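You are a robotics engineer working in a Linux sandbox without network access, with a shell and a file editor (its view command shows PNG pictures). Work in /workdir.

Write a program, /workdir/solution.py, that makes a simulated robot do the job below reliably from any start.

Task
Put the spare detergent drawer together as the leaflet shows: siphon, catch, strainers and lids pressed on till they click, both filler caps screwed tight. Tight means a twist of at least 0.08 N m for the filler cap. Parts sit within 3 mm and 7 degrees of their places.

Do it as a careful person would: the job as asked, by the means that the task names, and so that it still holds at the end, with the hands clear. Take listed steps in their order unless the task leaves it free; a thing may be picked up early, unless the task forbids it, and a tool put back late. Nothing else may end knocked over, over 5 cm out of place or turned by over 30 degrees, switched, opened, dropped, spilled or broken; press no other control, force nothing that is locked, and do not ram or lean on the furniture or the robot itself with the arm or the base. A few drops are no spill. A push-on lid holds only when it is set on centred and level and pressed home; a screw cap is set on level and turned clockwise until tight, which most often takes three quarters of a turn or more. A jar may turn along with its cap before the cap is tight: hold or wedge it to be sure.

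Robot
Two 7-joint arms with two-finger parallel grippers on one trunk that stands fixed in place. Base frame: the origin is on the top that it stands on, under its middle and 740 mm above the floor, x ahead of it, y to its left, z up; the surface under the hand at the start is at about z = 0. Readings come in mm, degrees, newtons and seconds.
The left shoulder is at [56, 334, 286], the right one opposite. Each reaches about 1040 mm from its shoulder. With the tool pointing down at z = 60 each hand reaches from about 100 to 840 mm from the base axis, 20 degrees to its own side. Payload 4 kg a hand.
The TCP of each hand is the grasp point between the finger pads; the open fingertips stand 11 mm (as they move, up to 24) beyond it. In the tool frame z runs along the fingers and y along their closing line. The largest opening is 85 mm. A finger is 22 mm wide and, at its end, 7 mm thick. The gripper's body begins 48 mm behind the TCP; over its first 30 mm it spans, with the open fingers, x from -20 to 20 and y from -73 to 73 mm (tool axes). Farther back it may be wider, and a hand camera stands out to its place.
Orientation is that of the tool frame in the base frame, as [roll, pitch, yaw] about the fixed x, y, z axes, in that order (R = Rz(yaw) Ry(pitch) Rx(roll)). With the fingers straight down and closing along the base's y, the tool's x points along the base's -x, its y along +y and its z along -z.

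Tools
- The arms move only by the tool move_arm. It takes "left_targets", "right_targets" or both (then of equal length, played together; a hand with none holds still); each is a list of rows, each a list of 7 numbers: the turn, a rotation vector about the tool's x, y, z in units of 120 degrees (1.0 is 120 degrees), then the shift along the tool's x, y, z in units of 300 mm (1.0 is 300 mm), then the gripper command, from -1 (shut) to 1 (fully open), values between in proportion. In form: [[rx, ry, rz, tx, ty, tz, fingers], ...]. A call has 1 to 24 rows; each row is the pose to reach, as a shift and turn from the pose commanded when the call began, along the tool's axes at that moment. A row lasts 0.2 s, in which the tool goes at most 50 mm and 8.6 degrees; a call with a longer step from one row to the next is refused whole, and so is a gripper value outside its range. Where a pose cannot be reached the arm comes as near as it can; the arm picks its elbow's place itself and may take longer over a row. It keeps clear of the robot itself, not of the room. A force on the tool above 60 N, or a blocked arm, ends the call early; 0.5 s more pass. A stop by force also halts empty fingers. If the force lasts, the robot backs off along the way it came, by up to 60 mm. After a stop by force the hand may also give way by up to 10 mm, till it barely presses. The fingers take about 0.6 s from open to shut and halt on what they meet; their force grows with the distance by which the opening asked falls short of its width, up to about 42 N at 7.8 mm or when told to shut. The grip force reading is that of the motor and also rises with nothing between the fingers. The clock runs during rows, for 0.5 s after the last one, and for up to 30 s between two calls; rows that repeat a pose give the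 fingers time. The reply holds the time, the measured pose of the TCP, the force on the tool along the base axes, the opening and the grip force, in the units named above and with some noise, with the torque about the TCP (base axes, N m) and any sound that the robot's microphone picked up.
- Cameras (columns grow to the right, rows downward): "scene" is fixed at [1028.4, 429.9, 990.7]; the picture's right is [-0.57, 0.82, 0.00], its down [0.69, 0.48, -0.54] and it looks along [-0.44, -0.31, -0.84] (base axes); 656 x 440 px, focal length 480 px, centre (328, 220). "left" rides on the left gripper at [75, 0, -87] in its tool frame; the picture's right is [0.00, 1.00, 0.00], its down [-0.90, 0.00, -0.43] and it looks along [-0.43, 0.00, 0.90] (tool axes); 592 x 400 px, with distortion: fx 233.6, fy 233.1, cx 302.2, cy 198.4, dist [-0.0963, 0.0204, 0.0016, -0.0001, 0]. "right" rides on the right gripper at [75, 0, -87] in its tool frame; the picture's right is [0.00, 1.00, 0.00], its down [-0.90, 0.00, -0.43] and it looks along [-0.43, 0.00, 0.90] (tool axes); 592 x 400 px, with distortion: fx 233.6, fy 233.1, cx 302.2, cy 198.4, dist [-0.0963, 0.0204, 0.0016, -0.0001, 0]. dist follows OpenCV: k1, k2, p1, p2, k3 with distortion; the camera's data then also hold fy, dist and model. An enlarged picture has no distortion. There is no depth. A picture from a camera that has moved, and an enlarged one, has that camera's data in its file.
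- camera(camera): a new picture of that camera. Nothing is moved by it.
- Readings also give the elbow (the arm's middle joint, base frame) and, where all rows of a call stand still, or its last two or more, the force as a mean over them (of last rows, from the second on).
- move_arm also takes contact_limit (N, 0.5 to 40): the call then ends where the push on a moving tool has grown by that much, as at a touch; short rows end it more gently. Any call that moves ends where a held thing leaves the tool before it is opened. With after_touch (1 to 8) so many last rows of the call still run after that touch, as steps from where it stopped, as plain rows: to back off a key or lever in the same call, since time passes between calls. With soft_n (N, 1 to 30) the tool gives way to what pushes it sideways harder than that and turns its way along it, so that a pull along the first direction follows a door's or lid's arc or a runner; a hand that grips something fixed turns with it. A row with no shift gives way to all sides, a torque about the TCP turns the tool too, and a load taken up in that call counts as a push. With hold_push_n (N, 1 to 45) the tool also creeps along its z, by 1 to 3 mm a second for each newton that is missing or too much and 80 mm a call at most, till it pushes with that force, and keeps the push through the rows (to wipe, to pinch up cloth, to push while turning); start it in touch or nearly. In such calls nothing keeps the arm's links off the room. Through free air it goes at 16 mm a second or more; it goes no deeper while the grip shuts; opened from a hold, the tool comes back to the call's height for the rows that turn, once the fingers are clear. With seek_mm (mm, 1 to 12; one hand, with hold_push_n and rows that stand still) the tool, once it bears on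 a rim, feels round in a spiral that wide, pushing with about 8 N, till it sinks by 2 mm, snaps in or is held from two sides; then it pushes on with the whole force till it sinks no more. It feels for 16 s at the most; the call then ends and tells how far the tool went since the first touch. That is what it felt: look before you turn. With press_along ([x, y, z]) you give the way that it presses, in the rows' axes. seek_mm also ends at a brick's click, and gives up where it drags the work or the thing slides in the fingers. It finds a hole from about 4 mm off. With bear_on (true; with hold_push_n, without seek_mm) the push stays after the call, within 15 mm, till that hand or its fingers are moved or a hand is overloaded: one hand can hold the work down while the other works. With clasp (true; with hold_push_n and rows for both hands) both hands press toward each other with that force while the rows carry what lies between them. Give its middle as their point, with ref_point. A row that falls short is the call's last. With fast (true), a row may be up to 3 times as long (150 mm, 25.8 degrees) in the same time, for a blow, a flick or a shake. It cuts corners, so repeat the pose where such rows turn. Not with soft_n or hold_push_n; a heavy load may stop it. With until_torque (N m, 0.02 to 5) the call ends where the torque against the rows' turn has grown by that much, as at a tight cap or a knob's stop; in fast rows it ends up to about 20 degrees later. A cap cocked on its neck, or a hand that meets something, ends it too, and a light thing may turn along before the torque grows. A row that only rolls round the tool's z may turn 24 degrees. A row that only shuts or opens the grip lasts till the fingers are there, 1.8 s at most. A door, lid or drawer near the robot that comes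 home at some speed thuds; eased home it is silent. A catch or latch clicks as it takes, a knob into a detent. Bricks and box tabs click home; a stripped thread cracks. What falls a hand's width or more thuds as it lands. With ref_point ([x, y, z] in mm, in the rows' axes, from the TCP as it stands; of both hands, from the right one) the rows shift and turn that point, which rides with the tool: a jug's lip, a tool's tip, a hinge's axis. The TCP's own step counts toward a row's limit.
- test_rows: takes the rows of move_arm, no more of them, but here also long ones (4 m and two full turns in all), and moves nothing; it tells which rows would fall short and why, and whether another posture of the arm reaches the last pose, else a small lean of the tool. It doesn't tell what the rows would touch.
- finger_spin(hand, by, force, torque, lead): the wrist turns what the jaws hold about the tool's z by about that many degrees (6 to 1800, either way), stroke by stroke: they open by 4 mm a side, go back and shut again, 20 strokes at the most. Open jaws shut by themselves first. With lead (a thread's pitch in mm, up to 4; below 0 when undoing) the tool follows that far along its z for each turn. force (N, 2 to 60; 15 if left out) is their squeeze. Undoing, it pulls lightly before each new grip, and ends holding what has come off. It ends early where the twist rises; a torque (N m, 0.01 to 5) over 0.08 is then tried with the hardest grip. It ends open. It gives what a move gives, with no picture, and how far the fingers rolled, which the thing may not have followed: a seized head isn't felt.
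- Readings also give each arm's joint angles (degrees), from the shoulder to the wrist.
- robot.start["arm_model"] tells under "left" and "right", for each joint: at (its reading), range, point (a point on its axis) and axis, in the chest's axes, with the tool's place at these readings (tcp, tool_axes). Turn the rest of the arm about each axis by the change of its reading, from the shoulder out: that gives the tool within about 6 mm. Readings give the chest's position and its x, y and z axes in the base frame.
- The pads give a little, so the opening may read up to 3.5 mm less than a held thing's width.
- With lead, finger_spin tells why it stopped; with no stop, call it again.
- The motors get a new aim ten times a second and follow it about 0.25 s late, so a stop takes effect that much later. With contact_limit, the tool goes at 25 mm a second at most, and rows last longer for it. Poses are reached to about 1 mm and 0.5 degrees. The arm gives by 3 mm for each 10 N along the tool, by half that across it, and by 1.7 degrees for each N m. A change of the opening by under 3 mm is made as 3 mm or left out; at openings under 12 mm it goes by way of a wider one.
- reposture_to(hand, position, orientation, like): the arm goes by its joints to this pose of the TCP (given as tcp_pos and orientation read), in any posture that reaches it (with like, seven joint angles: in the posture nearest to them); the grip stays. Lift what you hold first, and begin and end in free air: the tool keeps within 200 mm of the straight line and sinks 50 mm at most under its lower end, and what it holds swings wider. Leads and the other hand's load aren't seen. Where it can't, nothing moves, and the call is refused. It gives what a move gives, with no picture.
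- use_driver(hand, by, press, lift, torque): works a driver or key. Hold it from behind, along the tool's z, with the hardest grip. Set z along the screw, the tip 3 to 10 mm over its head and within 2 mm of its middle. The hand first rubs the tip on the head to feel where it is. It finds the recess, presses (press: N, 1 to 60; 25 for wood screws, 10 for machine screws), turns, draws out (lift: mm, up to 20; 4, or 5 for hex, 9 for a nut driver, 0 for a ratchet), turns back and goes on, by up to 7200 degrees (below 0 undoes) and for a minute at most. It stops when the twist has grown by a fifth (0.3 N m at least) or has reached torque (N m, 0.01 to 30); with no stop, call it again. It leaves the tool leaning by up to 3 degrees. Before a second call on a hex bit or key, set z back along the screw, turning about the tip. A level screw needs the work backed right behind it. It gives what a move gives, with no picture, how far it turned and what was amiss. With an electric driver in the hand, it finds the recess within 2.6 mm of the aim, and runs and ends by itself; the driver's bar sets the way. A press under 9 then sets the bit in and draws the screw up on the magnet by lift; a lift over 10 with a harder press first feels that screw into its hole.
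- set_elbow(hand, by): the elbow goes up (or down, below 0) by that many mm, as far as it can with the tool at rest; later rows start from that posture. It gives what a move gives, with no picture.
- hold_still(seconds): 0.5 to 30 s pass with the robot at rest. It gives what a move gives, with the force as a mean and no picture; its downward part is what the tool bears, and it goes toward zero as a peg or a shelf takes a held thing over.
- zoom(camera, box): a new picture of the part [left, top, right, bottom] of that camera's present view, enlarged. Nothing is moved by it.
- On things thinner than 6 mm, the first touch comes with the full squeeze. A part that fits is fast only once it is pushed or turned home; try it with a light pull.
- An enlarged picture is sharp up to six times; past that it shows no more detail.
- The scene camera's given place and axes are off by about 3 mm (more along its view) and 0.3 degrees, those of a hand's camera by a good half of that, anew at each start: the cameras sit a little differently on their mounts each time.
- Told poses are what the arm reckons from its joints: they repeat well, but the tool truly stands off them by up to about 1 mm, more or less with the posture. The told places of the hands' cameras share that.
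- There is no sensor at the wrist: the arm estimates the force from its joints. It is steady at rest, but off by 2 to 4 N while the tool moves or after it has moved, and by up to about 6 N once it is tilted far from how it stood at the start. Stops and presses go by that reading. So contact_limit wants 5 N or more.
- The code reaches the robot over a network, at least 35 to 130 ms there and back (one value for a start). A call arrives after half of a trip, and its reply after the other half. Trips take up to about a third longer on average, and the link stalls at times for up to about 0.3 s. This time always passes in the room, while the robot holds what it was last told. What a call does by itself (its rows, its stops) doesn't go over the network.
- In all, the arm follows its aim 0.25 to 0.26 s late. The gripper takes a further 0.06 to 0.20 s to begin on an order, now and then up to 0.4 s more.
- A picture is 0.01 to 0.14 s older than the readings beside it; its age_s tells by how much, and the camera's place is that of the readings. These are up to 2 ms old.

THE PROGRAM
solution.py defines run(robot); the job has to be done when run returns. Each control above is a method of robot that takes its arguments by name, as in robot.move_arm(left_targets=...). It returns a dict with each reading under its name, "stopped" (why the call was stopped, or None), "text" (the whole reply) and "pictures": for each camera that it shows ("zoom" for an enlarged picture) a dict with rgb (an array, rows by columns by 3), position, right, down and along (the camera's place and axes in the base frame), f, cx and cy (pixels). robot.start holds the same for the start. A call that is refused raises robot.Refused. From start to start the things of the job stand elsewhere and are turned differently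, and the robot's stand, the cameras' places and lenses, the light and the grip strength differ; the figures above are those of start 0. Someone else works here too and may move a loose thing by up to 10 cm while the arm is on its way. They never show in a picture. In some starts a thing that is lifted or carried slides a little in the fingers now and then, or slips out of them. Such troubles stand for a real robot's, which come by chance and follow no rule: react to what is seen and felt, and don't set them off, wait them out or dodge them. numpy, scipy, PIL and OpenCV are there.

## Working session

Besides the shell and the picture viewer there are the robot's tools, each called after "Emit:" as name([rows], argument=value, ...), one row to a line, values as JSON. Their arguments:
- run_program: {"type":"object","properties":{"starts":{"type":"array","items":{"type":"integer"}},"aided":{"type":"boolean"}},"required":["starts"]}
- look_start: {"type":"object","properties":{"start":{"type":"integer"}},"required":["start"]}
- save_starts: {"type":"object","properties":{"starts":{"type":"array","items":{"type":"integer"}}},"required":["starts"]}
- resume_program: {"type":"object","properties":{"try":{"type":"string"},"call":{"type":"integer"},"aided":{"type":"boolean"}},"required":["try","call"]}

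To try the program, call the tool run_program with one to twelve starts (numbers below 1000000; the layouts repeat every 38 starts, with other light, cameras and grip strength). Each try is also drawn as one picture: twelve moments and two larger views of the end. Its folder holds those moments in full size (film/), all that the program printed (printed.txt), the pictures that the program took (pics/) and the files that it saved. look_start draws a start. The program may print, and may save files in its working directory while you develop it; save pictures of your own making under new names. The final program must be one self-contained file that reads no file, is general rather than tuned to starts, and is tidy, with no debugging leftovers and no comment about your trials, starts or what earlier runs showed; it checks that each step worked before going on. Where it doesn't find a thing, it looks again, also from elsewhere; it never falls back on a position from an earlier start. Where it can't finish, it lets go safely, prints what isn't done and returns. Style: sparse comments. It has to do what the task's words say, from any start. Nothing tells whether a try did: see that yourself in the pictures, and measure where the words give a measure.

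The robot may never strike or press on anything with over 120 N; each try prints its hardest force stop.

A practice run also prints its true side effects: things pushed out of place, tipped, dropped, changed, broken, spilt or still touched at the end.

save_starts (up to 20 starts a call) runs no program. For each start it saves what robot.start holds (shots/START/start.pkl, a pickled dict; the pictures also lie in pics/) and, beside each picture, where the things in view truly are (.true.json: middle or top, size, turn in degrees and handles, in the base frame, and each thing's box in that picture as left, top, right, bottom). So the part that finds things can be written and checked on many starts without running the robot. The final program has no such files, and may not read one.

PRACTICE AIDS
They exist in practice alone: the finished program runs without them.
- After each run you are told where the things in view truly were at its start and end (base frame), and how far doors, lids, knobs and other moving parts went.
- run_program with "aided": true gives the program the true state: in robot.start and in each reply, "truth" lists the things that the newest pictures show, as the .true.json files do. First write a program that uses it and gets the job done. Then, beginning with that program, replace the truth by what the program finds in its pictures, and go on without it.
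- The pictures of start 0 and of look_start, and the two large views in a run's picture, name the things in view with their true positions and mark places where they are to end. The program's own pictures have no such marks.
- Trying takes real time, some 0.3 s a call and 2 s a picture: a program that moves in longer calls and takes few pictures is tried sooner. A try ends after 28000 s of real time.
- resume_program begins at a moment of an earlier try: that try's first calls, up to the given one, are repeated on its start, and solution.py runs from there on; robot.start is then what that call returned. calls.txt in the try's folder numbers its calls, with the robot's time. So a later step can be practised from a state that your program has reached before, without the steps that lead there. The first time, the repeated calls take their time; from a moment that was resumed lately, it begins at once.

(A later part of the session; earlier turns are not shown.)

```bash
cd /workdir && cat src/f_plan.py
```

```text
# ---------------------------------------------------------------- free space and routes

TRAVEL = 98.0  # height that clears every part
SWIVELS = np.array([-50.0, -30, -15, 0, 15, 30, 50])


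def lowest(boxes):
    return -boxes.beyond(-Z[None])[:, 0]


class Room:
    """What is known to stand in the way."""

    def __init__(self, hands, leaflet, things):
        self.hands, self.leaflet, self.things = hands, leaflet, things
        self.clutter, self.table = [], [hand.arm.shoulder[:2] for hand in hands]
        lean = turn(Y, -13.8)
        mast = [block((-118, 68), 58, (78, 102)), block((-230, -50), 160, (720, 920)),
                Solid(block(38, 38, (0, 680)).points @ lean.T + (-12, 0, 95), axes=lean)]
        self.mast = Shape(mast + [lathe([(110, 0), (110, 80)])], step=200)
        self.fixtures = Boxes(*zip(*(solid.box for solid in mast))) + balls([(0, 0, z) for z in (10, 35, 60)], 53)
        for hand in hands:
            column = [np.r_[hand.arm.shoulder[:2], z] for z in range(10, 240, 30)]
            self.fixtures += balls(column + [hand.arm.shoulder], [50] * len(column) + [70])
        self.floor_plan = np.empty((0, 2))
        for hand in hands:
            self.widen(hand.arm.shoulder[None], 110)
            self.widen(hand.body(hand.q).poses[0, :, :3, 3], 75)

    def widen(self, points, radius):
        """Walls lie outside the convex outline of all that stands in the room."""
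        discs = (points[:, None, :2] + circle(2 * radius, 0, sides=12)[:, :2]).reshape(-1, 2)
        hull = ConvexHull(np.r_[self.floor_plan, discs])
        self.floor_plan = hull.points[hull.vertices]
        self.outward, self.extent = np.c_[hull.equations[:, :2], np.zeros(len(hull.equations))], -hull.equations[:, 2]

    def take_in(self, thing):
        """A thing that lies on the table shows that there is table, and room round it."""
        if thing is self.leaflet:
            self.widen(apply(thing.T, thing.shape.corners), 1)
        else:
            self.widen(thing.middle[None], 90 if thing.last_seen is not None else 130)
            self.table.append(thing.middle[:2])

    def wall_gap(self, boxes, bold=True):
        """The gap to that outline; if bold, it lies farther out on the side from which the leaflet is read."""
        leeway = 130 * (1 - self.outward @ self.leaflet.T[:3, 1]) if bold and self.leaflet.known else 0
        return (self.extent + leeway - boxes.beyond(self.outward)).min(1)

    def tall(self):
        return self.fixtures + self.leaflet.shape.boxes.at(self.leaflet.T, 6) if self.leaflet.known else self.fixtures

    def obstacles(self, *without, clutter=True):
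        standing = [t for t in self.things if t.known and t not in without and t.base not in self.hands]
        return sum([t.shape.boxes.at(t.T) for t in standing] + self.clutter * clutter, self.tall())

    def screens(self, without=()):
        """The shapes and poses of what may hide a thing from a camera."""
        known = [t for t in self.things + [self.leaflet] if t.known and t not in without]
        return [(t.shape, t.T) for t in known] + [(self.mast, np.eye(4))]

    def gap(self, hand, q, fixed):
        body = hand.body(q)
        return np.minimum.reduce([body.gap(fixed), self.wall_gap(body) + 15, lowest(body) - 70])

    def other_arm(self, hand, margin):
        body = hand.other.body(hand.other.q)
        return Boxes(body.poses[0], body.half, body.margin + margin)

    def postures(self, hand, tools, ends=None):
        """Cost and joint angles of the best posture for each tool pose, from which its end can be reached."""
        arm, count = hand.arm, len(tools)
        swivel = np.tile(SWIVELS, count)
        cost, q = 0.012 * np.abs(swivel), None
        for T in (tools,) if ends is None else (ends, tools):
            last, q = q, arm.postures(np.repeat(T, len(SWIVELS), 0), swivel)
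            room = np.minimum(arm.room(q), np.minimum(q[:, 3], np.abs(q[:, 5])) - 6)
            cost += np.where(room < 4, np.inf, 0.004 * np.maximum(22 - room, 0) ** 2)
            cost[np.abs(q - (q if last is None else last))[:, 3:].max(1) > 60] = np.inf
            live = np.flatnonzero(np.isfinite(cost))
            if len(live):
                links = arm.links(q[live])[0]
                gap = np.minimum.reduce([links.gap(self.tall()), self.wall_gap(links), lowest(links) - 80])
                cost[live] += np.where(gap < 0, np.inf, 0.03 * np.maximum(15 - gap, 0) ** 2)
                cost[live] -= 0.03 * np.minimum(self.wall_gap(links, False), 0)
            risk = 0.012 * (30 - gripper_boxes(40).at(T).gap(self.fixtures, 30.0)) ** 2
            for missed in hand.missed:
                apart = np.linalg.norm(T[:, :3, 3] - missed[:3, 3], axis=1) / 70 + angle_between(T, missed) / 40
                risk += 8 * np.exp(-apart ** 2)
            cost += np.repeat(risk, len(SWIVELS))
        cost += 0.004 * np.abs(q - hand.q).max(1)
        best = cost.reshape(count, -1).argmin(1) + len(SWIVELS) * np.arange(count)
        return cost[best], q[best]

    def route(self, hand, goal):
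        """Postures to pass through on the way to the goal, or None: a lazy search over via points."""
        arm, fixed = hand.arm, self.obstacles() + self.other_arm(hand, 15)
        ends = np.array([hand.q, goal])
        end_gaps, end_tools = self.gap(hand, ends, fixed), arm.forward(ends)[2]
        if end_gaps[1] < -3:
            return None
        random = np.random.default_rng(0)
        raised = [arm.follow(ends, shifted(end_tools, height * Z), 6)[0] for height in (60, 150, 280)]
        between = ends[0] + random.uniform(size=(150, 1)) * (ends[1] - ends[0])
        between += random.normal(size=(150, 7)) * (20, 15, 15, 20, 20, 20, 15) - (0, 10, 0, 15, 0, 0, 0)
        vias = np.vstack(raised + [ends * (1, 0, 1, 0.8, 1, 1, 1), between])
        nodes = np.r_[ends, vias[(arm.room(vias) > 5) & (self.gap(hand, vias, fixed) > 14)][:45]]
        lengths = np.abs(nodes[:, None] - nodes).max(-1) + 20
        checked = set()

        def is_clear(a, b):
            path = nodes[a] + np.linspace(0, 1, int(lengths[a, b] / 1.5))[:, None] * (nodes[b] - nodes[a])
            away = np.linalg.norm(arm.forward(path)[2][:, None, :3, 3] - end_tools[:, :3, 3], axis=-1)
            return (self.gap(hand, path, fixed) > np.minimum(14, (end_gaps - 2 + 0.15 * away).min(1))).all()

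        while len(checked) < 200:
            before, chain = dijkstra(lengths, indices=0, return_predecessors=True)[1], [1]
            if before[1] < 0:
                break
            while chain[0]:
                chain.insert(0, before[chain[0]])
            for a, b in zip(chain, chain[1:]):
                if (a, b) not in checked:
                    checked.add((a, b))
                    if not is_clear(a, b):
                        lengths[a, b] = lengths[b, a] = 0
                        break
            else:
                return nodes[chain[1:]]
        return None

    def refuges(self, hand, avoid):
        """High postures of a hand, on its own side, that keep well away from some boxes; the nearest first."""
        random = np.random.default_rng(0)
        upright = random.uniform((-170, -20, 0, 20, 0, 50, 0), (170, 20, 0, 100, 0, 100, 0), (1500, 7))
        q = hand.q + random.uniform(size=upright.shape) ** 0.7 * (upright - hand.q) * (1, 1, 1, 1, 1, 1, 0)
        q = q[hand.arm.room(q) > 10]
        q = q[(self.gap(hand, q, self.tall()) > 14) & (lowest(hand.body(q)) > 200)]
        gap = hand.body(q).gap(avoid, 120.0)
        side = hand.arm.forward(q)[2][:, 1, 3] * np.sign(hand.arm.shoulder[1])
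        cost = np.abs(q - hand.q).max(1) - 1.2 * gap + 6 * np.maximum(25 - gap, 0) + 0.5 * np.maximum(120 - side, 0)
        return q[np.argsort(cost)]


# ---------------------------------------------------------------- choosing grasps

def cheapest(costs, count):
    order = np.argsort(costs)[:count]
    return order[np.isfinite(costs[order])]


def feasible(offers):
    return any(np.isfinite(offer.cost).any() for offer in offers)


class Offers:
    """For each grasp of a thing at a pose: what it costs a hand, over all symmetric turns of the thing."""

    def __init__(self, room, hand, thing, T, grasps, tilt_cost=0.025, most_tilt=61, squeeze=0.0):
        turns = T @ thing.kind.symmetries
        tools = turns[:, None] @ grasps.poses
        tilt = np.degrees(np.arccos(np.clip(-tools[..., 2, 2], -1, 1)))
        cost, rise = np.where(tilt < most_tilt, tilt_cost * tilt, np.inf), np.zeros(tilt.shape)
        obstacles, slack = room.obstacles(thing), 0 if grasps is thing.kind.grasps else 2.5
        foot = lowest(thing.shape.boxes.at(turns)).max()
        for width in np.unique(grasps.widths):
            live = np.nonzero(np.isfinite(cost) & (grasps.widths == width))
            if len(live[0]):
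                gripper = gripper_boxes(width).at(tools[live])
                low = lowest(gripper)
                gap = np.minimum(gripper.gap(obstacles), room.wall_gap(gripper) + 4 * slack)
                narrow = 1.5 * np.exp(-gap.clip(-3) / 2.5) + 8 * (gap < -slack)
                cost[live] += np.where(np.minimum(gap + squeeze, low - 0.2) < -slack, np.inf, narrow)
                rise[live] = TRAVEL - np.minimum(low, foot)
        live, self.q = np.nonzero(np.isfinite(cost)), np.zeros(cost.shape + (7,))
        if len(live[0]):
            extra, self.q[live] = room.postures(hand, shifted(tools[live], rise[live][:, None] * Z), tools[live])
            cost[live] += extra
        best = cost.argmin(0), np.arange(len(grasps.poses))
        self.hand, self.grasps, self.cost = hand, grasps, cost[best]
        self.turn, self.rise, self.q = thing.kind.symmetries[best[0]], rise[best], self.q[best]


class Leg:
    """The next stretch of a part's way: which hand and grasp, and where it goes from there."""

    def __init__(self, cost, take, index, give=None, target=None, meeting=None):
        self.cost, self.take, self.index, self.give = cost, take, index, give
        self.target, self.meeting = target, meeting


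class Planner:
    """Finds a way to a part's seat: straight, by way of the other hand, or by way of the table."""

    HANDOVER, RELAY, DEAD_END = 7.0, 12.0, 100.0

    def __init__(self, room, part, failures=0):
        self.room, self.part = room, part
        self.whims = np.random.default_rng(failures).uniform(0, min(failures, 4) * 1.5, len(part.kind.grasps.costs))
        self.seats = {hand: self.at_seat(hand, part.kind.grasps) for hand in room.hands}

    def takes(self):
        part = self.part
        return self.in_hand(part.base) if part.base in self.room.hands else self.at_rest(part.T, PLAY - LEAST_PLAY)

    def can_seat(self):
        return feasible(self.seats.values())

    def at_seat(self, hand, grasps):
        return Offers(self.room, hand, self.part, self.part.home, grasps, 0.08, 10 if self.part.joint == 'screw' else 55)

    def at_rest(self, T, squeeze=0.0):
        offers = [Offers(self.room, hand, self.part, T, self.part.kind.grasps, squeeze=squeeze) for hand in self.room.hands]
        for offer in offers:
            offer.cost = offer.cost + offer.grasps.costs + self.whims
        return offers

    def in_hand(self, hand):
        """The grasp that a hand truly has, as an offer."""
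        grasps = Grasps([(inverse(self.part.local), int(round(hand.opening)), 0.0)])
        return [types.SimpleNamespace(hand=hand, grasps=grasps, cost=np.zeros(1))]

    def next_leg(self, by_table=False):
        takes = self.takes
        best = self.onward(takes, True)
        least = min(take.cost.min() for take in takes)
        if by_table:
            best = min(filter(None, self.relays(takes, True)), key=lambda leg: leg.cost, default=best)
        elif best is None or best.cost > least + self.RELAY + 8:
            best = min(filter(None, [best, *self.relays(takes)]), key=lambda leg: leg.cost, default=None)
        if best is None or best.cost > self.DEAD_END:
            best = min(filter(None, [best, *self.relays(takes, True)]), key=lambda leg: leg.cost, default=None)
        if best is None:
            raise Trouble(f'there is no way to bring the {self.part.name} to its place')
        return best

    def onward(self, takes, with_meeting):
        """The best leg that goes straight to the seat or into the other hand."""
        legs = []
        for take in takes:
            own = take.grasps is not self.part.kind.grasps
            give = self.at_seat(take.hand, take.grasps) if own else self.seats[take.hand]
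            cost = take.cost + give.cost + 0.5 * take.grasps.costs
            legs.append(Leg(cost.min(), take, cost.argmin(), give))
        best = min(legs, key=lambda leg: leg.cost)
        pairs = sorted((pair for take in takes for pair in self.pairs(take)), key=lambda pair: pair[0])
        for cost, take, index, grasp, width in pairs[:10]:
            if cost >= best.cost:
                break
            meeting = self.meeting(take, index, grasp, width) if with_meeting else True
            if meeting:
                return Leg(cost, take, index, meeting=meeting)
        return best if np.isfinite(best.cost) else None

    def pairs(self, take):
        """Grasps for the two hands that leave each other room and do not quite face each other."""
        seat, turns = self.seats[take.hand.other], self.part.kind.symmetries
        turns = turns[::max(1, len(turns) // 4)] if len(take.cost) > 1 else turns
        second = seat.cost + 1.5 * seat.grasps.costs + self.whims
        best = cheapest(second, 24)
        for width in np.unique(seat.grasps.widths[best]):
            rows = best[seat.grasps.widths[best] == width]
            grasps = (turns @ seat.grasps.poses[rows, None]).reshape(-1, 4, 4)
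            for i in cheapest(take.cost, 24):
                own = take.grasps.poses[i]
                gap = gripper_boxes(width).at(grasps).gap(gripper_boxes(take.grasps.widths[i]).at(own))
                facing = np.degrees(np.arccos(np.clip(grasps[:, :3, 2] @ own[:3, 2], -1, 1)))
                cost = np.repeat(second[rows], len(turns)) + 3 * np.exp(-gap / 4) + 0.1 * np.maximum(facing - 125, 0)
                for k in np.flatnonzero((gap > 1.5) & (facing < 153)):
                    yield self.HANDOVER + take.cost[i] + cost[k], take, i, grasps[k], width

    def meeting(self, take, index, grasp, width):
        """Postures in which the second hand can come to its grasp on the part that the first one holds."""
        room, first, second = self.room, take.hand, take.hand.other
        own = take.grasps.poses[index]
        turns = Rotation.random(2500, random_state=0).as_matrix()
        turns = turns[((turns @ own[:3, 2])[:, 2] < -0.1) & ((turns @ grasp[:3, 2])[:, 2] < -0.1)]
        if not len(turns):
            return None
        held = np.tile(np.eye(4), (len(turns), 1, 1))
        held[:, :3, :3] = turns
        held[:, :3, 3] = np.random.default_rng(0).uniform((170, -180, 150), (460, 180, 300), (len(turns), 3))
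        giving, taking = held @ own, held @ grasp
        cost_a, qa = room.postures(first, giving, giving @ pose(p=-70 * Z))
        cost_b, qb = room.postures(second, taking @ pose(p=-70 * Z), taking)
        cost, obstacles = cost_a + cost_b + 0.01 * held[:, 2, 3], room.obstacles(self.part)
        for k in cheapest(cost, 60):
            a = gripper_boxes(take.grasps.widths[index]).at(giving[k]) + self.part.shape.boxes.at(held[k])
            b = gripper_boxes(width).at(taking[k])
            links_a, links_b = first.arm.links(qa[k])[0], second.arm.links(qb[k])[0]
            apart = min(links_b.gap(Boxes(links_a.poses[0], links_a.half, links_a.margin) + a), links_a.gap(b))
            if min(apart, (a + b).gap(obstacles), lowest(a + b) - 85, room.wall_gap(a + b)) > 15:
                return types.SimpleNamespace(giving=giving[k], first=qa[k], second=qb[k], grasp=grasp, width=width)
        return None

    def relays(self, takes, any_way=False):
        """Legs that set the part down on a free spot from which it is easier to go on."""
        room, part = self.room, self.part
        footprint = Delaunay(np.array(room.table))
        spots = np.array(list(itertools.product(range(120, 640, 20), range(-440, 441, 20), [0])), float)
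        spots = spots[footprint.find_simplex(spots[:, :2]) >= 0]
        space = balls(spots[:, None] + 20 * Z, 0).gap(room.obstacles(part), 150.0) - part.shape.reach
        far = np.max([np.linalg.norm(spots - hand.arm.shoulder * (1, 1, 0), axis=1) for hand in room.hands], 0)
        worth = np.where(space > -0.5 * part.shape.reach, np.minimum(space, 70) - 0.4 * np.maximum(far - 480, 0), -np.inf)
        lying = min(part.kind.rests, key=lambda rest: np.abs(rest[2, :3] @ part.kind.symmetries[:, :3, :3]
                                                             - part.T[2, :3]).sum(1).min())
        for _ in range(3):
            spot = spots[worth.argmax()]
            worth[np.linalg.norm(spots - spot, axis=1) < 110] = -np.inf
            for rest in (lying, *(r for r in part.kind.rests if r is not lying and (r[2, 2] > 0.99 or any_way))):
                for yaw in range(0, 360 // part.kind.turns if rest[2, 2] > 0.99 else 360, 60):
                    T = pose(turn(Z, yaw), spot) @ rest
                    if part.shape.boxes.at(T).gap(room.obstacles(part))[0] > 12:
                        yield self.relay(takes, T)

    def relay(self, takes, T):
        legs = []
        for take in takes:
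            give = Offers(self.room, take.hand, self.part, T, take.grasps)
            cost = take.cost + give.cost + self.RELAY
            legs.append(Leg(cost.min(), take, cost.argmin(), give, T))
        leg = min(legs, key=lambda leg: leg.cost)
        if not np.isfinite(leg.cost):
            return None
        rest = self.onward(self.at_rest(T), False)
        leg.cost += rest.cost if rest else self.DEAD_END
        return leg
```

```bash
cd /workdir && cat src/h_sight.py
```

```text
# ---------------------------------------------------------------- getting about

class Motion:
    def __init__(self, robot):
        self.robot = robot
        self.hands = left, right = Hand(robot, 'left'), Hand(robot, 'right')
        left.other, right.other = right, left
        self.leaflet, self.tray, self.block, self.parts = the_things()
        self.things = [self.tray, self.block] + self.parts
        self.room = Room(self.hands, self.leaflet, self.things)

    def rise(self, hand, height=TRAVEL):
        lift = height - lowest(hand.boxes().at(hand.T))[0]
        goal = shifted(hand.aim, lift * Z)
        if lift > 2 and (reply := hand.feel(goal))['stopped']:
            hand.expect(reply, goal)

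    def travel(self, hand, T, q, then=None):
        """Go through free air to a tool pose; the other arm makes way for it and for the pose that follows."""
        room, q = self.room, hand.arm.follow(q, T, 6)[0]
        if np.abs(q - hand.q).max() < 6 and hand.is_at(T, 25):
            return hand.move(T)
        ends = q if then is None else np.r_[q, hand.arm.follow(q, then, 6)[0]]
        meeting = hand.other.load is not None
        free = meeting or hand.body(ends).gap(room.other_arm(hand, 25)).min() > 15
        way = room.route(hand, q[0]) if free else None
        for entangled in (False, True):
            if way is None and entangled:
                self.make_way(hand, room.other_arm(hand, 0))
            if way is None and not meeting:
                self.make_way(hand.other, hand.body(np.r_[np.linspace(hand.q, q[0], 4)[1:3], ends]).flat())
            if way is None and (entangled or not meeting):
                way = room.route(hand, q[0])
        if way is None:
            hand.missed.append(T)
            raise Trouble(f'the {hand.name} hand has no free way')
        try:
            for posture in way:
                hand.swing(posture)
        except Trouble:
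            hand.missed.append(T)
            raise

    def make_way(self, hand, avoid):
        for refuge in self.room.refuges(hand, avoid)[:5]:
            way = self.room.route(hand, refuge)
            if way is not None:
                for posture in way:
                    hand.swing(posture)
                return


# ---------------------------------------------------------------- finding and measuring

def levelled(T):
    return pose(turn(Z, np.degrees(np.arctan2(T[1, 0], T[0, 0]))), np.r_[T[:2, 3], 0])


def around(shape, T, margin):
    return apply(T, shape.middle + CORNERS * ((shape.high - shape.low) / 2 + margin))


class Sight(Motion):
    LIKELY, SURE = 0.2, 0.4  # the worth of a sighting that counts, and of those that settle where a thing is
    SHARP = 0.48  # the score of edges that show a known thing even in a shadow

    def measure(self, thing, views, prior, start=None, **options):
        """Fit a thing's shape to some views, the other known things being in the way."""
        start = thing.T if start is None else start
        found = fit(thing.shape, start, views, prior, thing.kind.tint, self.room.screens([thing]), **options)
        if thing.kind.turns > 4:
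            middle = apply(found.T, thing.shape.middle)
            R = aligned(start[:3, 2], found.T[:3, 2]) @ start[:3, :3]
            found.T = pose(R, middle - R @ thing.shape.middle)
        return found

    def is_reversed(self, thing, found, views):
        """Whether a thing's mouth is not at the end where a fit has it."""
        if thing.kind.mouth is None or found.score < 0.3:
            return False
        own, other = (hollowness(thing.kind, T, views[0], self.room.screens([thing]))
                      for T in (found.T, found.T @ thing.kind.flip))
        return own < 0.1 or other > (0.25 if thing.tumbled else 0.35)

    def settled(self, thing, T, eye):
        """The nearest way to lie on the table, or on what is underneath, in the same line of sight."""
        middle, turns = apply(T, thing.shape.middle), (T @ thing.kind.symmetries)[:, :3, :3]
        rest, R = max(itertools.product(thing.kind.rests, turns), key=lambda pair: pair[0][2, :3] @ pair[1][2])
        R = aligned(R @ rest[2, :3], Z) @ R
        levels = np.arange(0, max(lowest(thing.shape.boxes.at(T))[0], 0) + 6, 0.25)
        inside = balls(middle * (1, 1, 0) + levels[:, None, None] * Z, 0).gap(self.room.obstacles(thing, clutter=False)) < 0
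        height = levels[inside].max(initial=0) + apply(rest, thing.shape.middle)[2]
        return pose(R, middle + (height - middle[2]) * (eye - middle) / (eye - middle)[2] - R @ thing.shape.middle)

    def locate(self, thing, views, start, doubt, **options):
        """Fit a thing that lies near a pose; one that has tumbled may also lean on other things."""
        shift = doubt * probe_depth(thing.kind)
        flat = spread((shift, shift, 0.2), (0.2, 0.2, 50 * shift / thing.shape.reach))
        fits = [self.measure(thing, views, flat, start, **options)]
        if not thing.tumbled:
            return fits[0]
        fits += [self.measure(thing, views, spread((shift, shift, lean), 1.5 * lean), start) for lean in (2, 9)]
        fits.sort(key=lambda found: -found.score)
        lying = self.measure(thing, views, flat, self.settled(thing, fits[0].T, views[0].eye))
        for found in fits:
            boxes = thing.shape.boxes.at(found.T)
            leans = -8 < boxes.gap(self.room.obstacles(thing))[0] < 3 and lowest(boxes)[0] > -5
            if leans and found.score > lying.score + 0.08 + 0.1 * (np.abs(found.T - lying.T)[2] < (0.15, 0.15, 0.15, 5)).all():
                return found
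        return lying

    def identify(self, thing, views, start, doubt=1.3, **options):
        """Measure a thing that lies near a pose, and rate the result by edges and colour."""
        found = self.locate(thing, views, start, doubt, **options)
        if self.is_reversed(thing, found, views):
            found = self.locate(thing, views, found.T @ thing.kind.flip, 0.6)
            found.score *= 0.5 if self.is_reversed(thing, found, views) else 1
        found.worth = found.score * stands_out(thing.kind, found.T, views, self.room.screens([thing]))
        return found

    def calibrate(self, hand):
        """Find how the camera sits on its mount from where it sees the open finger pads."""
        pads = pad_shape(85)
        views = [hand.look(apply(hand.T, solid.points * (1.3, 1, 1) + 3 * s * Y))
                 for solid, s in zip(pads.solids, (1, -1))]
        links = Shape([block(30, (44 * s, 63 * s), (-50, -28)) for s in (1, -1)], step=20)
        for view in views:
            view.blockers = [(links, hand.T)]
        found = max((fit(pads, hand.T @ pose(p=(x, 0, z)), views, spread(1.5, 0.1))
                     for x in (-2, 2) for z in (-5, -2.5, 0, 2.5, 5)), key=lambda found: found.score)
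        hand.calibrated = found.score > 0.7
        if hand.calibrated:
            hand.mount = inverse(views[0].told) @ hand.T @ inverse(found.T) @ views[0].T

    def overview(self):
        """Whole pictures from all three cameras."""
        height, width = self.robot.start['pictures']['scene']['rgb'].shape[:2]
        picture = self.robot.zoom(camera='scene', box=[0, 0, width, height])['pictures']['zoom']
        arms = [piece for hand in self.hands for piece in hand.blockers()]
        scene = View(picture, blockers=arms, balance=table_balance(View(picture, blockers=arms)))
        return [hand.look() for hand in self.hands] + [scene]

    def find_large(self):
        views = self.overview()
        for thing in (self.leaflet, self.tray):
            if not thing.known:
                masks = [uncovered(view, self.room.screens()) for view in views]
                fits = [self.identify(thing, views, T, wobble=3.0) for T in sightings(thing.kind, views, masks, most=12)]
                best = max(fits, key=lambda found: found.worth, default=None)
                if best is None or best.worth < self.LIKELY:
                    return
                thing.put(best.T)
                thing.trust = 1.0
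                self.room.take_in(thing)

    def check_ends(self, views):
        """Settle which way round the tray stands by its fittings alone."""
        tray, prior = self.tray, spread((3, 3, 0), (0, 0, 1.5))
        ways = [self.measure(tray, views, prior, tray.T @ pose(turn(Z, angle)), wobble=1.0).T for angle in (0, 180)]
        screens = self.room.screens([tray])
        tray.put(max(ways, key=lambda T: fit(tray_fittings(), T, views, spread(0.3), None, screens + [(tray.shape, T)], 1.0).score))

    def guesses(self, thing, whole, mask):
        """Poses at which a view may show a thing; one that has tumbled may lie in any way, and on other things."""
        if not thing.tumbled:
            return sightings(thing.kind, [whole], [mask])
        mask = uncovered(whole, self.room.screens([t for t in self.things if t.kind.tint is not thing.kind.tint]))
        spot = functools.partial(sightings, thing.kind, [whole], [mask], len(thing.kind.rests))
        raised, others = [T for level in (25, 45, 66) for T in spot(4, level)], self.room.obstacles(clutter=False)
        return spot(10) + [T for T in raised if thing.shape.boxes.at(T).gap(others)[0] < 12]

    def scan(self, hand, whole, things):
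        """Find things in a hand's view, the large ones first; those that were known are found anew or lost."""
        close_up = functools.cache(lambda x, y, z, size: hand.look(np.array([x, y, z]) + CORNERS * (size, size, 20)))
        for group in ([t for t in things if t.shape.reach > 60], [t for t in things if t.shape.reach <= 60]):
            former = [(thing, thing.T, thing.trust) for thing in group if thing.known]
            guesses = [(thing, twisted(T, np.r_[0, 0, 0, 0, 0, angle], thing.middle))
                       for thing, T, _ in former for angle in (0, np.pi)]
            for thing in group:
                thing.forget()
            mask = uncovered(whole, self.room.screens()) if group else None
            for thing in {thing.kind: thing for thing in group}.values():
                guesses += [(thing, T) for T in self.guesses(thing, whole, mask)]
            fits = []
            for thing, T in guesses:
                centre = np.round(apply(T, thing.shape.middle) / 20) * 20
                view = close_up(*centre, 50 if thing.shape.reach <= 60 else 110)
                fits.append((self.identify(thing, [view], T), thing.kind))
            for found, kind in sorted(fits, key=lambda pair: -pair[0].worth * pair[0].seen ** 0.5):
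                thing = next((t for t in group if t.kind is kind and not t.known), None)
                knocked = thing and thing.tumbled and found.worth > self.SURE
                others = self.room.obstacles(*(t for t in self.things if knocked and t.kind.tint is not kind.tint), clutter=False)
                overlap = -kind.shape.boxes.at(found.T).gap(others)[0]
                before = sum(trust for old, T, trust in former if old.kind is kind
                             and np.linalg.norm(apply(T, kind.shape.middle) - apply(found.T, kind.shape.middle)) < 8)
                if thing and overlap < 8 and (found.worth > self.LIKELY or before > self.SURE and found.score > self.SHARP):
                    thing.put(found.T)
                    thing.trust = before + found.worth
                    self.room.take_in(thing)

    def lookout(self, spots, weights, heights):
        """The free hand, tool pose and posture that bring most of some weighted spots into view."""
        room, random, choices = self.room, np.random.default_rng(int(weights.sum() * 1e3)), []
        for hand in (hand for hand in self.hands if hand.load is None):
            count = 400
            tools = np.tile(np.eye(4), (count, 1, 1))
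            tools[:, :3, :3] = Rotation.from_euler('xyz', random.uniform((160, -20, 0), (200, 20, 360), (count, 3)),
                                                   degrees=True).as_matrix()
            tools[:, :2, 3] = spots[random.choice(len(spots), count, p=weights / weights.sum()), :2]
            tools[:, :3, 3] += np.c_[random.normal(0, 150, (count, 2)), random.uniform(*heights, count)]
            gripper = hand.boxes().at(tools)
            cost, q = room.postures(hand, tools)
            cost[np.minimum(gripper.gap(room.tall()), room.wall_gap(gripper, False)) < 18] = np.inf
            view, screens = View(hand.lens), room.screens()
            for k in np.flatnonzero(cost < 4)[:25]:
                view.T, view.blockers = tools[k] @ CAMERA, hand.blockers(q[k]) + hand.other.blockers()
                gain = weights @ self.in_sight(view, spots, screens)
                choices.append((gain / (8 + cost[k] + np.abs(q[k] - hand.q).max() / 25), hand, tools[k], q[k]))
        if not choices:
            raise Trouble('there is no place to look from')
        return max(choices, key=lambda choice: choice[0])[1:]

    def in_sight(self, view, spots, screens):
        """How well a view shows each spot, from 0 to 1."""
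        seen = view.sees(spots, screens) & view.inside(view.project(spots)[0], 25)
        return seen * np.clip((SIGHT - np.linalg.norm(spots - view.eye, axis=1)) / 250, 0, 1)

    def search(self, wanted, centre, radius, heights, views=()):
        """Look from one new place after another until the wanted things are found; returns the views."""
        spots, views = table_grid(40) + 10 * Z, list(views)
        weights = 1 / (1 + (np.linalg.norm(spots - centre, axis=1) / radius) ** 4)
        weights *= np.min([np.linalg.norm(spots - hand.arm.shoulder, axis=1) for hand in self.hands], 0) < 1050
        for attempt in range(16):
            if all(thing.trust > self.SURE for thing in wanted):
                break
            screens = self.room.screens()
            unseen = weights * np.prod([1 - 0.8 * self.in_sight(view, spots, screens) for view in views], 0)
            unseen *= 1 if any(not thing.known for thing in wanted) else 0.01
            for thing in (t for t in wanted if t.known and t.trust <= self.SURE):
                unseen += 2 * (np.linalg.norm((spots - thing.middle)[:, :2], axis=1) < thing.shape.reach + 40)
            hand, T, q = self.lookout(spots, unseen * (1 + 1e-3 * attempt), heights)
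            try:
                self.travel(hand, T, q)
            except Trouble:
                continue
            views.append(self.look_round(hand))
            for thing in wanted:
                if thing.tumbled and thing.trust < self.SURE - 0.025 * attempt:
                    thing.forget()
                thing.tumbled |= attempt > 6 and not thing.known
        if not all(thing.known for thing in wanted):
            raise Trouble('not found: ' + ', '.join(thing.name for thing in wanted if not thing.known))
        return views

    def look_round(self, hand):
        if not hand.calibrated and hand.opening > 84:
            self.calibrate(hand)
        if not self.tray.known:
            self.find_large()
        view = hand.look()
        if self.tray.known:
            doubtful = [t for t in self.things if t.known and t.trust <= self.SURE and t.base is None
                        and self.in_sight(view, around(t.shape, t.T, 0), self.room.screens([t])).mean() > 0.3]
            self.scan(hand, view, [t for t in self.things if not t.known] + doubtful)
        return view

    def survey(self):
        """Find everything on the table."""
        for hand in self.hands:
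            hand.set_fingers(85)
            hand.feel(shifted(hand.T, max(420 - hand.T[2, 3], 0) * Z))
            hand.balance = table_balance(hand.look())
        views = [self.look_round(hand) for hand in self.hands]
        centre = self.tray.middle if self.tray.known else np.mean([hand.T[:3, 3] for hand in self.hands], 0) * (1, 1, 0)
        views = self.search([self.tray] + self.parts, centre, 450, (330, 440), views)
        self.check_ends(views)
        for view in views:
            self.note_clutter(view)
        for a, b in itertools.combinations(self.parts, 2):
            if a.kind is b.kind and (a.middle - b.middle) @ (a.home - b.home)[:3, 3] < 0:
                a.local, b.local = b.local, a.local

    def note_clutter(self, view):
        """Keep clear of whatever else is brightly coloured; wood and floor tiles are not."""
        spots = table_grid(25) + 20 * Z
        spots = spots[self.in_sight(view, spots, ()) > 0]
        pixels = view.project(spots)[0]
        mask = cv2.erode(uncovered(view, self.room.screens()).astype(np.float32), np.ones((13, 13)))
        gaudy = (chroma(view.colours(pixels, 2.5))[1] > 0.25) & (sample(mask, pixels) > 0.5)
        gaudy &= balls(spots[:, None], 0).gap(self.room.obstacles(), 40.0) > 25
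        if gaudy.any():
            self.room.clutter.append(balls(spots[gaudy], 24))

    def check_load(self, hand):
        """See how the held part sits in the fingers: as it was taken, unless it has clearly slid."""
        part, axes = hand.load, hand.T[:3, :3]
        views, start = [hand.look(around(part.shape, part.T, 10))], hand.T @ part.gripped
        firm = spread((1.2, 0.3, 0.15), (0.5, 1.2, 0.5), axes @ np.c_[np.cross(Y, part.sure), Y, part.sure])
        found = self.measure(part, views, firm, start)
        fall = unit(-Z + axes[:, 1] * axes[2, 1])
        for doubt, good in ((1, 0.85), (3, 0.5)):
            if found.score < good:
                prior = np.c_[spread((doubt, 0.3, doubt), (1, 8 * doubt, 1), axes), np.r_[4 * fall, 0, 0, 0]]
                slid = self.measure(part, views, prior, start)
                if slid.score > found.score + 0.12:
                    found, part.gripped = slid, inverse(hand.T) @ slid.T
        if found.score < 0.3:
            raise Trouble(f'the {part.name} does not sit in the fingers as it should')
        self.note_hold(part, found, views)

    def note_hold(self, part, found, views):
        part.put(found.T, part.base)
        if self.is_reversed(part, found, views):
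            part.put(self.measure(part, views, spread(0.5, 0.3), found.T @ part.kind.flip).T, part.base)
            part.gripped = part.local
            raise Trouble(f'the {part.name} is the other way round')

    def built(self):
        """The things that make up the drawer so far, and their shape in the tray's frame."""
        built = [t for t in self.things if t.fast or t is self.tray]
        return built, Shape.joined([(t.shape, (inverse(self.tray.T) @ t.T)[:3, 3]) for t in built])

    def check_drawer(self, hand, part):
        """Measure the drawer as far as it is built, and then what the part goes on."""
        tray, parent, mouth = self.tray, part.parent, part.home[:3, 3] + part.entry * Z
        views = [hand.look(mouth + CORNERS * (size, size, 10)) for size in (110, 45)]
        built, drawer = self.built()
        screens, best = self.room.screens(built), Fit(tray.T)
        for shift, swing in ((1.5, 0.7), (8, 5)):
            prior = spread((shift, shift, 0.5), (0.15, 0.15, swing))
            found = fit(drawer, levelled(tray.T), views, prior, white if len(built) < 4 else None, screens)
            best = found if found.score > best.score + 0.05 else best
            if best.score > 0.55:
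                break
        if best.score < 0.35:
            views, prior = self.overview(), spread((12, 12, 0), (0, 0, 8))
            starts = [shifted(tray.T, step) for step in table_grid(35, (-105, 106), (-105, 106))]
            fits = [fit(drawer, levelled(T), views, prior, None, screens, wobble=3.0) for T in starts]
            tray.put(max(fits, key=lambda found: found.score).T)
            raise Trouble('the drawer is not where it was')
        tray.put(best.T)
        if parent is not tray:
            found = self.measure(parent, views, spread((0.5, 0.5, 0.1), (0, 0, 0.2)))
            if found.score > 0.5:
                tray.put(found.T @ inverse(parent.T) @ tray.T)
```

View /workdir/runs/039_start184/film.png

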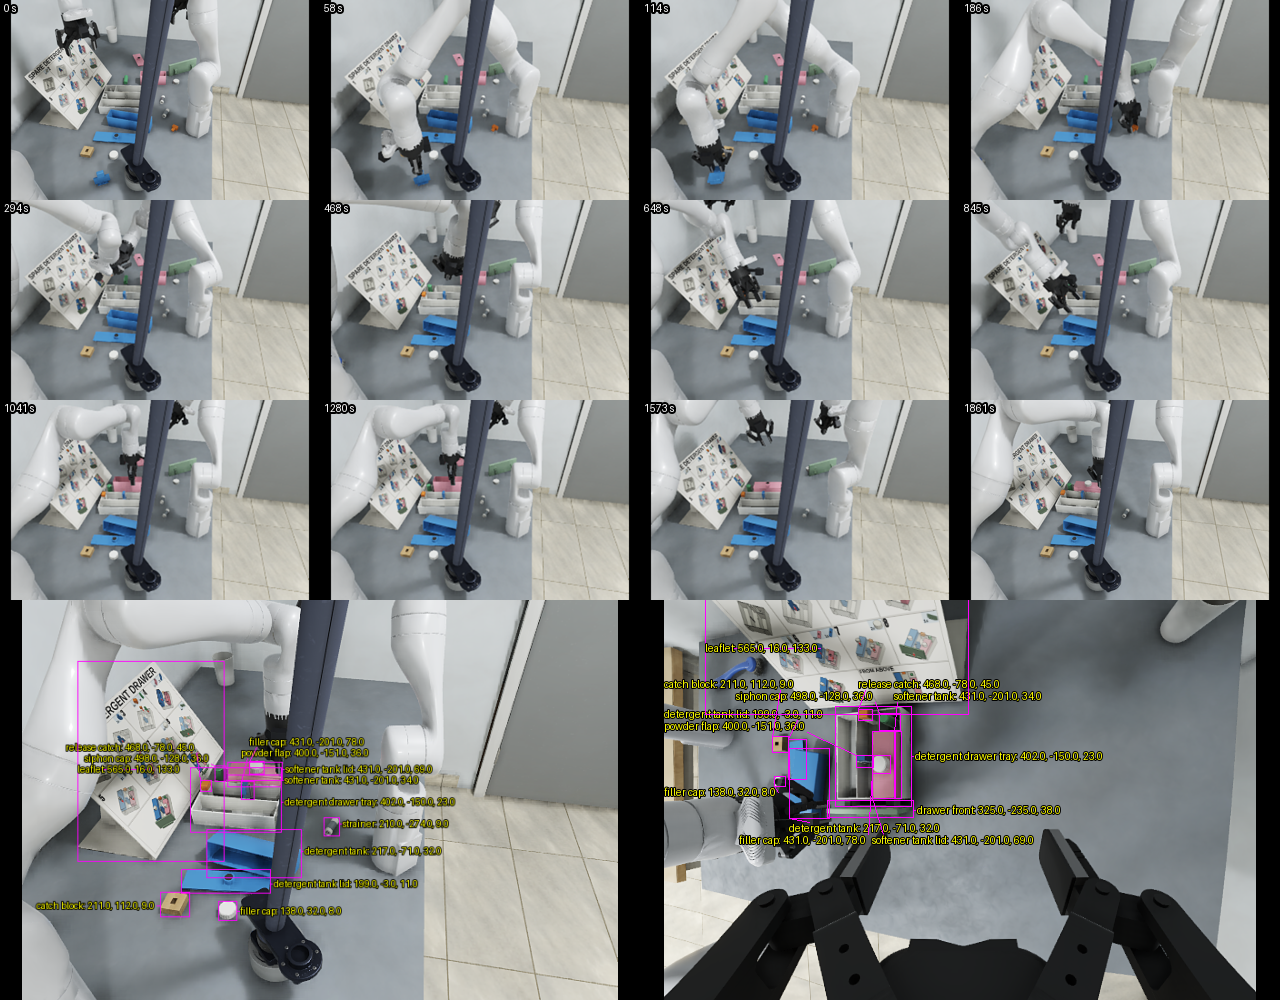

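```bash
cd /workdir && export OPENBLAS_NUM_THREADS=1; grep -n -i -B6 -A6 "172\|forearm" runs/039_start184/log.txt | cut -c1-420 | head -60; sed -n 66,74p runs/039_start184/calls.txt | cut -c1-400; python3 t30.py; cat src/d_arm.py
```

```text
6-  33.6   fit1 check_ends tray s=0.60 n=7.77 d=[-0.5 1.3 0. ] r=[-0. -0. 0.]
7-  33.6   fit2 check_ends tray s=0.52 n=7.83 d=[-0.4 1.3 0. ] r=[0. 0. 0.1]
8-  33.6   fit3 check_ends s=0.80 n=1.54 d=[-0.1 0.1 -0. ] r=[0. 0. 0.]
9-  33.6   fit4 check_ends s=0.32 n=1.50 d=[-0.1 -0.1 0. ] r=[0. 0. 0.]
10-  33.6 #69 take powder flap cost 3 right
11-  33.6 #69 make_way left
12:  42.6   #70 reposture_to stopped (left hand): the force on the tool passed its limit at 172 N (the readings are from after the stop); t {'the left forearm leant on something, up to 88 N': '', 'hardest press of base, trunk or arm so far': '77 N'}
13:  42.6   TROUBLE the left hand did not arrive: stopped (left hand): the force on the tool passed its limit at 172 N (the readings are from after the stop); the commanded pose is now the measured one
14-  42.6 #70 recover powder flap
15-  42.6 #70 take powder flap cost 3 right
16:  47.2   #71 reposture_to  {'the left forearm leant on something, up to 5 N': '', 'hardest press of base, trunk or arm so far': '77 N'}
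17-  51.3   #72 reposture_to  {'hardest press of base, trunk or arm so far': '77 N'}
18-  52.8   #73 move_arm  {'hardest press of base, trunk or arm so far': '77 N'}
19-  52.8    scan right powder flap:+0.78 d=[ 0.3 -2.3 -0. ] a=0
20-  54.6   #77 move_arm  {'hardest press of base, trunk or arm so far': '77 N'}
21-  58.1   #78 move_arm  {'hardest press of base, trunk or arm so far': '77 N'}
22-  58.1    fit5 low s=0.76 w=0.76 d=[-0.1 -0.4 -0. ]
--
109- 180.9   #168 move_arm  {'hardest press of base, trunk or arm so far': '77 N'}
110- 185.5   #169 move_arm  {'hardest press of base, trunk or arm so far': '77 N'}
111- 186.7   #170 move_arm  {'hardest press of base, trunk or arm so far': '77 N'}
112- 187.9   #171 move_arm  {'hardest press of base, trunk or arm so far': '77 N'}
113- 187.9   fit23 check_load release catch s=0.76 n=0.68 d=[-1.1 -0.1 -0. ] r=[-0.2 -0.1 0.4]
114- 187.9   fit24 check_load release catch s=0.77 n=0.68 d=[-1.1 -0.1 -0. ] r=[-0.4 -0.2 0.7]
115: 187.9 #172 set_down release catch cost 29 left
116- 187.9 DROP release catch from [ 108.4 -243.7  109.1] by 43
117- 191.4   #173 move_arm  {'hardest press of base, trunk or arm so far': '77 N'}
118- 192.6   #174 move_arm  {'hardest press of base, trunk or arm so far': '77 N'}
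119- 192.6   TROUBLE the release catch has slipped from the left hand
120- 192.6 #174 recover release catch
121- 192.6 #174 search
--
372- 552.9   #422 move_arm  {'hardest press of base, trunk or arm so far': '77 N'}
373- 552.9    scan right detergent t:+0.27 d=[-66.6 -41.5   7.8] a=31
374- 552.9   LIES detergent ta [223.8 -62.9  39.1] tilt 80 TRUE ([217.0, -71.0, 32.0], 72, [-1.0, 65.0])
375- 552.9 #432 take detergent tank cost 16 right
376- 568.6   #433 reposture_to  {'hardest press of base, trunk or arm so far': '77 N'}
377- 569.4   #434 move_arm  {'hardest press of base, trunk or arm so far': '77 N'}
378: 569.4    scan right detergent t:+0.32 d=[-7.1 -8.4 -7.7] a=172
379- 569.4   LIES detergent ta [216.7 -71.3  31.4] tilt 108 TRUE ([217.0, -71.0, 32.0], 72, [-1.0, 65.0])
380- 569.4 #440 take detergent tank cost 15 left
381- 569.4 #440 make_way right
382- 578.4   #441 reposture_to  {'hardest press of base, trunk or arm so far': '77 N'}
383- 581.3   #442 reposture_to  {'hardest press of base, trunk or arm so far': '77 N'}
384- 582.1   #443 move_arm  {'hardest press of base, trunk or arm so far': '77 N'}
--
828-1167.2   #958 cont=6 off [ 0.6  0.3 40.6] F [0.6 1.9 3.1] M [-0.38, 0.55, -0.17] o 49.9
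829-1168.1   #959 move_arm  {'hardest press of base, trunk or arm so far': '77 N'}
830-1168.9   #960 move_arm  {'hardest press of base, trunk or arm so far': '77 N'}
831-1170.7   #961 move_arm  {'hardest press of base, trunk or arm so far': '77 N'}
832-1170.7   #961 cont=6 off [-0.8 -0.7 40.5] F [1.1 0.7 2.8] M [-0.25, 0.25, -0.13] o 49.9
833-1171.5   #962 move_arm  {'hardest press of base, trunk or arm so far': '77 N'}
834:1172.3   #963 move_arm  {'hardest press of base, trunk or arm so far': '77 N'}
835-1173.9   #964 move_arm  {'hardest press of base, trunk or arm so far': '77 N'}
836-1173.9   #964 cont=6 off [ 0.4  0.1 40.4] F [0.3 1.4 1.5] M [-0.38, 0.12, -0.23] o 49.9
837-1174.8   #965 move_arm  {'hardest press of base, trunk or arm so far': '77 N'}
838-1175.6   #966 move_arm  {'hardest press of base, trunk or arm so far': '77 N'}
839-1177.4   #967 move_arm  {'hardest press of base, trunk or arm so far': '77 N'}
840-1177.4   #967 cont=6 off [-0.1  0.8 40.7] F [-0.4  2.   3.6] M [-0.29, 0.16, -0.04] o 49.9
--
66 35.1 s zoom
67 35.3 s zoom
68 35.5 s zoom
69 35.6 s zoom
70 42.6 s reposture_to
71 47.2 s reposture_to
72 51.3 s reposture_to
73 52.8 s move_arm
74 52.9 s zoom
[ 49.8  19.3   1.8  72.8  -5.  105.4 138.7] [280.2  43.5 377.2] [ 404.  -494.7  420.1] [567.2  17.9   0. ] [ 0.7  0.7 -0. ]
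after [ 35.2  -0.9   7.8  51.4  -3.4  85.6 138.7] [452.2 104.9 683.9] [array([[ -0.7,  -0. ,   0.7, 452. ],
       [ -0.4,   0.8,  -0.4, 136.9],
       [ -0.6,  -0.6,  -0.6, 754.7],
       [  0. ,   0. ,   0. ,   1. ]])]
#70 take powder flap cost 3 right
#70 make_way left
left goal [ 25.2  -4.9   0.9  48.9  -2.8  80.8 138.7]
  tcp [280.  43. 377.] elbow [154. 227. 683.] wrist [359. -11. 671.] wall 70 62 tall 15
  tcp [314.  37. 406.] elbow [145. 248. 690.] wrist [362.  21. 711.] wall 64 57 tall 15
  tcp [347.  36. 441.] elbow [134. 268. 695.] wrist [359.  55. 750.] wall 60 52 tall 15
  tcp [378.  40. 482.] elbow [120. 286. 700.] wrist [351.  90. 786.] wall 56 49 tall 15
  tcp [405.  50. 528.] elbow [105. 302. 703.] wrist [337. 125. 821.] wall 54 46 tall 15
  tcp [428.  65. 580.] elbow [ 89. 317. 706.] wrist [317. 160. 853.] wall 52 43 tall 15
  tcp [444.  85. 635.] elbow [ 70. 330. 707.] wrist [292. 194. 882.] wall 50 40 tall 15
  tcp [453. 109. 694.] elbow [ 51. 341. 706.] wrist [262. 226. 908.] wall 50 30 tall 15
  tcp [452. 137. 755.] elbow [ 30. 350. 705.] wrist [227. 255. 931.] wall 41 9 tall 15


# ---------------------------------------------------------------- arm kinematics

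def spin(axis, radians):
    return Rotation.from_rotvec(np.asarray(radians)[..., None] * axis).as_matrix()


def wrap(degrees):
    return (degrees + 180) % 360 - 180


class Arm:
    """Batch kinematics of one arm, from the model that the robot gives."""

    def __init__(self, model, chest):
        points, axes = apply(chest, model['point']), unit(np.array(model['axis']) @ chest[:3, :3].T)
        tool = chest @ pose(Rotation.from_matrix(np.array(model['tool_axes']).T).as_matrix(), model['tcp'])
        for j, reading in enumerate(model['at']):
            undo = twisted(np.eye(4), np.r_[0, 0, 0, -np.radians(reading) * axes[j]], points[j])
            points[j + 1:], axes[j + 1:] = apply(undo, points[j + 1:]), axes[j + 1:] @ undo[:3, :3].T
            tool = undo @ tool
        self.points, self.axes, self.tool = points, axes, tool
        self.limits = np.array(model['range'], float)
        self.shoulder = np.r_[points[0, :2], points[1, 2]]
        self.upper, self.fore, self.hand = np.diff([points[1, 2], points[3, 2], points[5, 2], tool[2, 3]])
        self.sense = np.sign(axes.sum(1))

    def forward(self, q):
        """Joint points, joint axes and tool poses for rows of joint angles."""
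        q = np.radians(np.atleast_2d(q))
        R, p = np.tile(np.eye(3), (len(q), 1, 1)), np.zeros((len(q), 3))
        points, axes = [], []
        for j in range(7):
            points.append(R @ self.points[j] + p)
            axes.append(R @ self.axes[j])
            R = R @ spin(self.axes[j], q[:, j])
            p = points[-1] - R @ self.points[j]
        T = np.tile(np.eye(4), (len(q), 1, 1))
        T[:, :3, :3], T[:, :3, 3] = R @ self.tool[:3, :3], R @ self.tool[:3, 3] + p
        return np.stack(points, 1), np.stack(axes, 1), T

    def follow(self, q, T, rounds=4):
        """Joint angles near q that reach the poses T, and whether they do."""
        q = np.array(np.atleast_2d(q), float)
        for k in range(rounds + 1):
            points, axes, now = self.forward(q)
            swing = Rotation.from_matrix(T[..., :3, :3] @ np.swapaxes(now[:, :3, :3], 1, 2)).as_rotvec()
            error = np.c_[(T[..., :3, 3] - now[:, :3, 3]) / 400, swing]
            if k < rounds:
                J = np.concatenate([np.cross(axes, now[:, None, :3, 3] - points) / 400, axes], 2)
                pull = np.linalg.solve(np.swapaxes(J, 1, 2) @ J + 1e-4 * np.eye(6), error[..., None])
                q += np.clip(np.degrees((J @ pull)[..., 0]), -20, 20)
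        return q, np.abs(error).max(1) < 0.003

    def postures(self, T, swivel):
        """Elbow-up joint angles for tool poses, the elbow swung aside by swivel degrees."""
        reach = T[:, :3, 3] - self.hand * T[:, :3, 2] - self.shoulder
        d = np.clip(np.linalg.norm(reach, axis=1), self.upper - self.fore + 1, self.upper + self.fore - 1)
        u = unit(reach)
        up = unit(Z - u * u[:, 2:])
        swivel = np.radians(swivel)[:, None]
        side = np.cos(swivel) * up + np.sin(swivel) * np.cross(u, up)
        lift = np.arccos((self.upper ** 2 + d * d - self.fore ** 2) / (2 * self.upper * d))[:, None]
        bend = np.arccos((d * d - self.upper ** 2 - self.fore ** 2) / (2 * self.upper * self.fore))
        z, x = np.cos(lift) * u + np.sin(lift) * side, np.sin(lift) * u - np.cos(lift) * side
        upper = np.stack([x, np.cross(z, x), z], 2)
        wrist = np.swapaxes(upper @ spin(Y, bend), 1, 2) @ T[:, :3, :3] @ self.tool[:3, :3].T

        def euler(R):
            return np.c_[np.arctan2(R[:, 1, 2], R[:, 0, 2]), np.arccos(np.clip(R[:, 2, 2], -1, 1)),
                         np.arctan2(R[:, 2, 1], -R[:, 2, 0])]

        return wrap(np.degrees(np.c_[euler(upper), bend, euler(wrist)]) * self.sense)

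    def links(self, q):
        """Balls round the arm's links, and the tool poses."""
        points, _, T = self.forward(q)
        shoulder, elbow, wrist = points[:, 1], points[:, 3], points[:, 5]
        centres = ([shoulder + t * (elbow - shoulder) for t in np.linspace(0.35, 1, 6)]
                   + [elbow + t * (wrist - elbow) for t in np.linspace(1 / 6, 1, 6)]
                   + [wrist + d * T[:, :3, 2] for d in (45, 90)])
        return balls(np.stack(centres, 1), [62] * 6 + [54] * 6 + [48] * 2), T

    def room(self, q):
        """Degrees left to the nearest joint limit."""
        return np.minimum(q - self.limits[:, 0], self.limits[:, 1] - q).min(-1)
```

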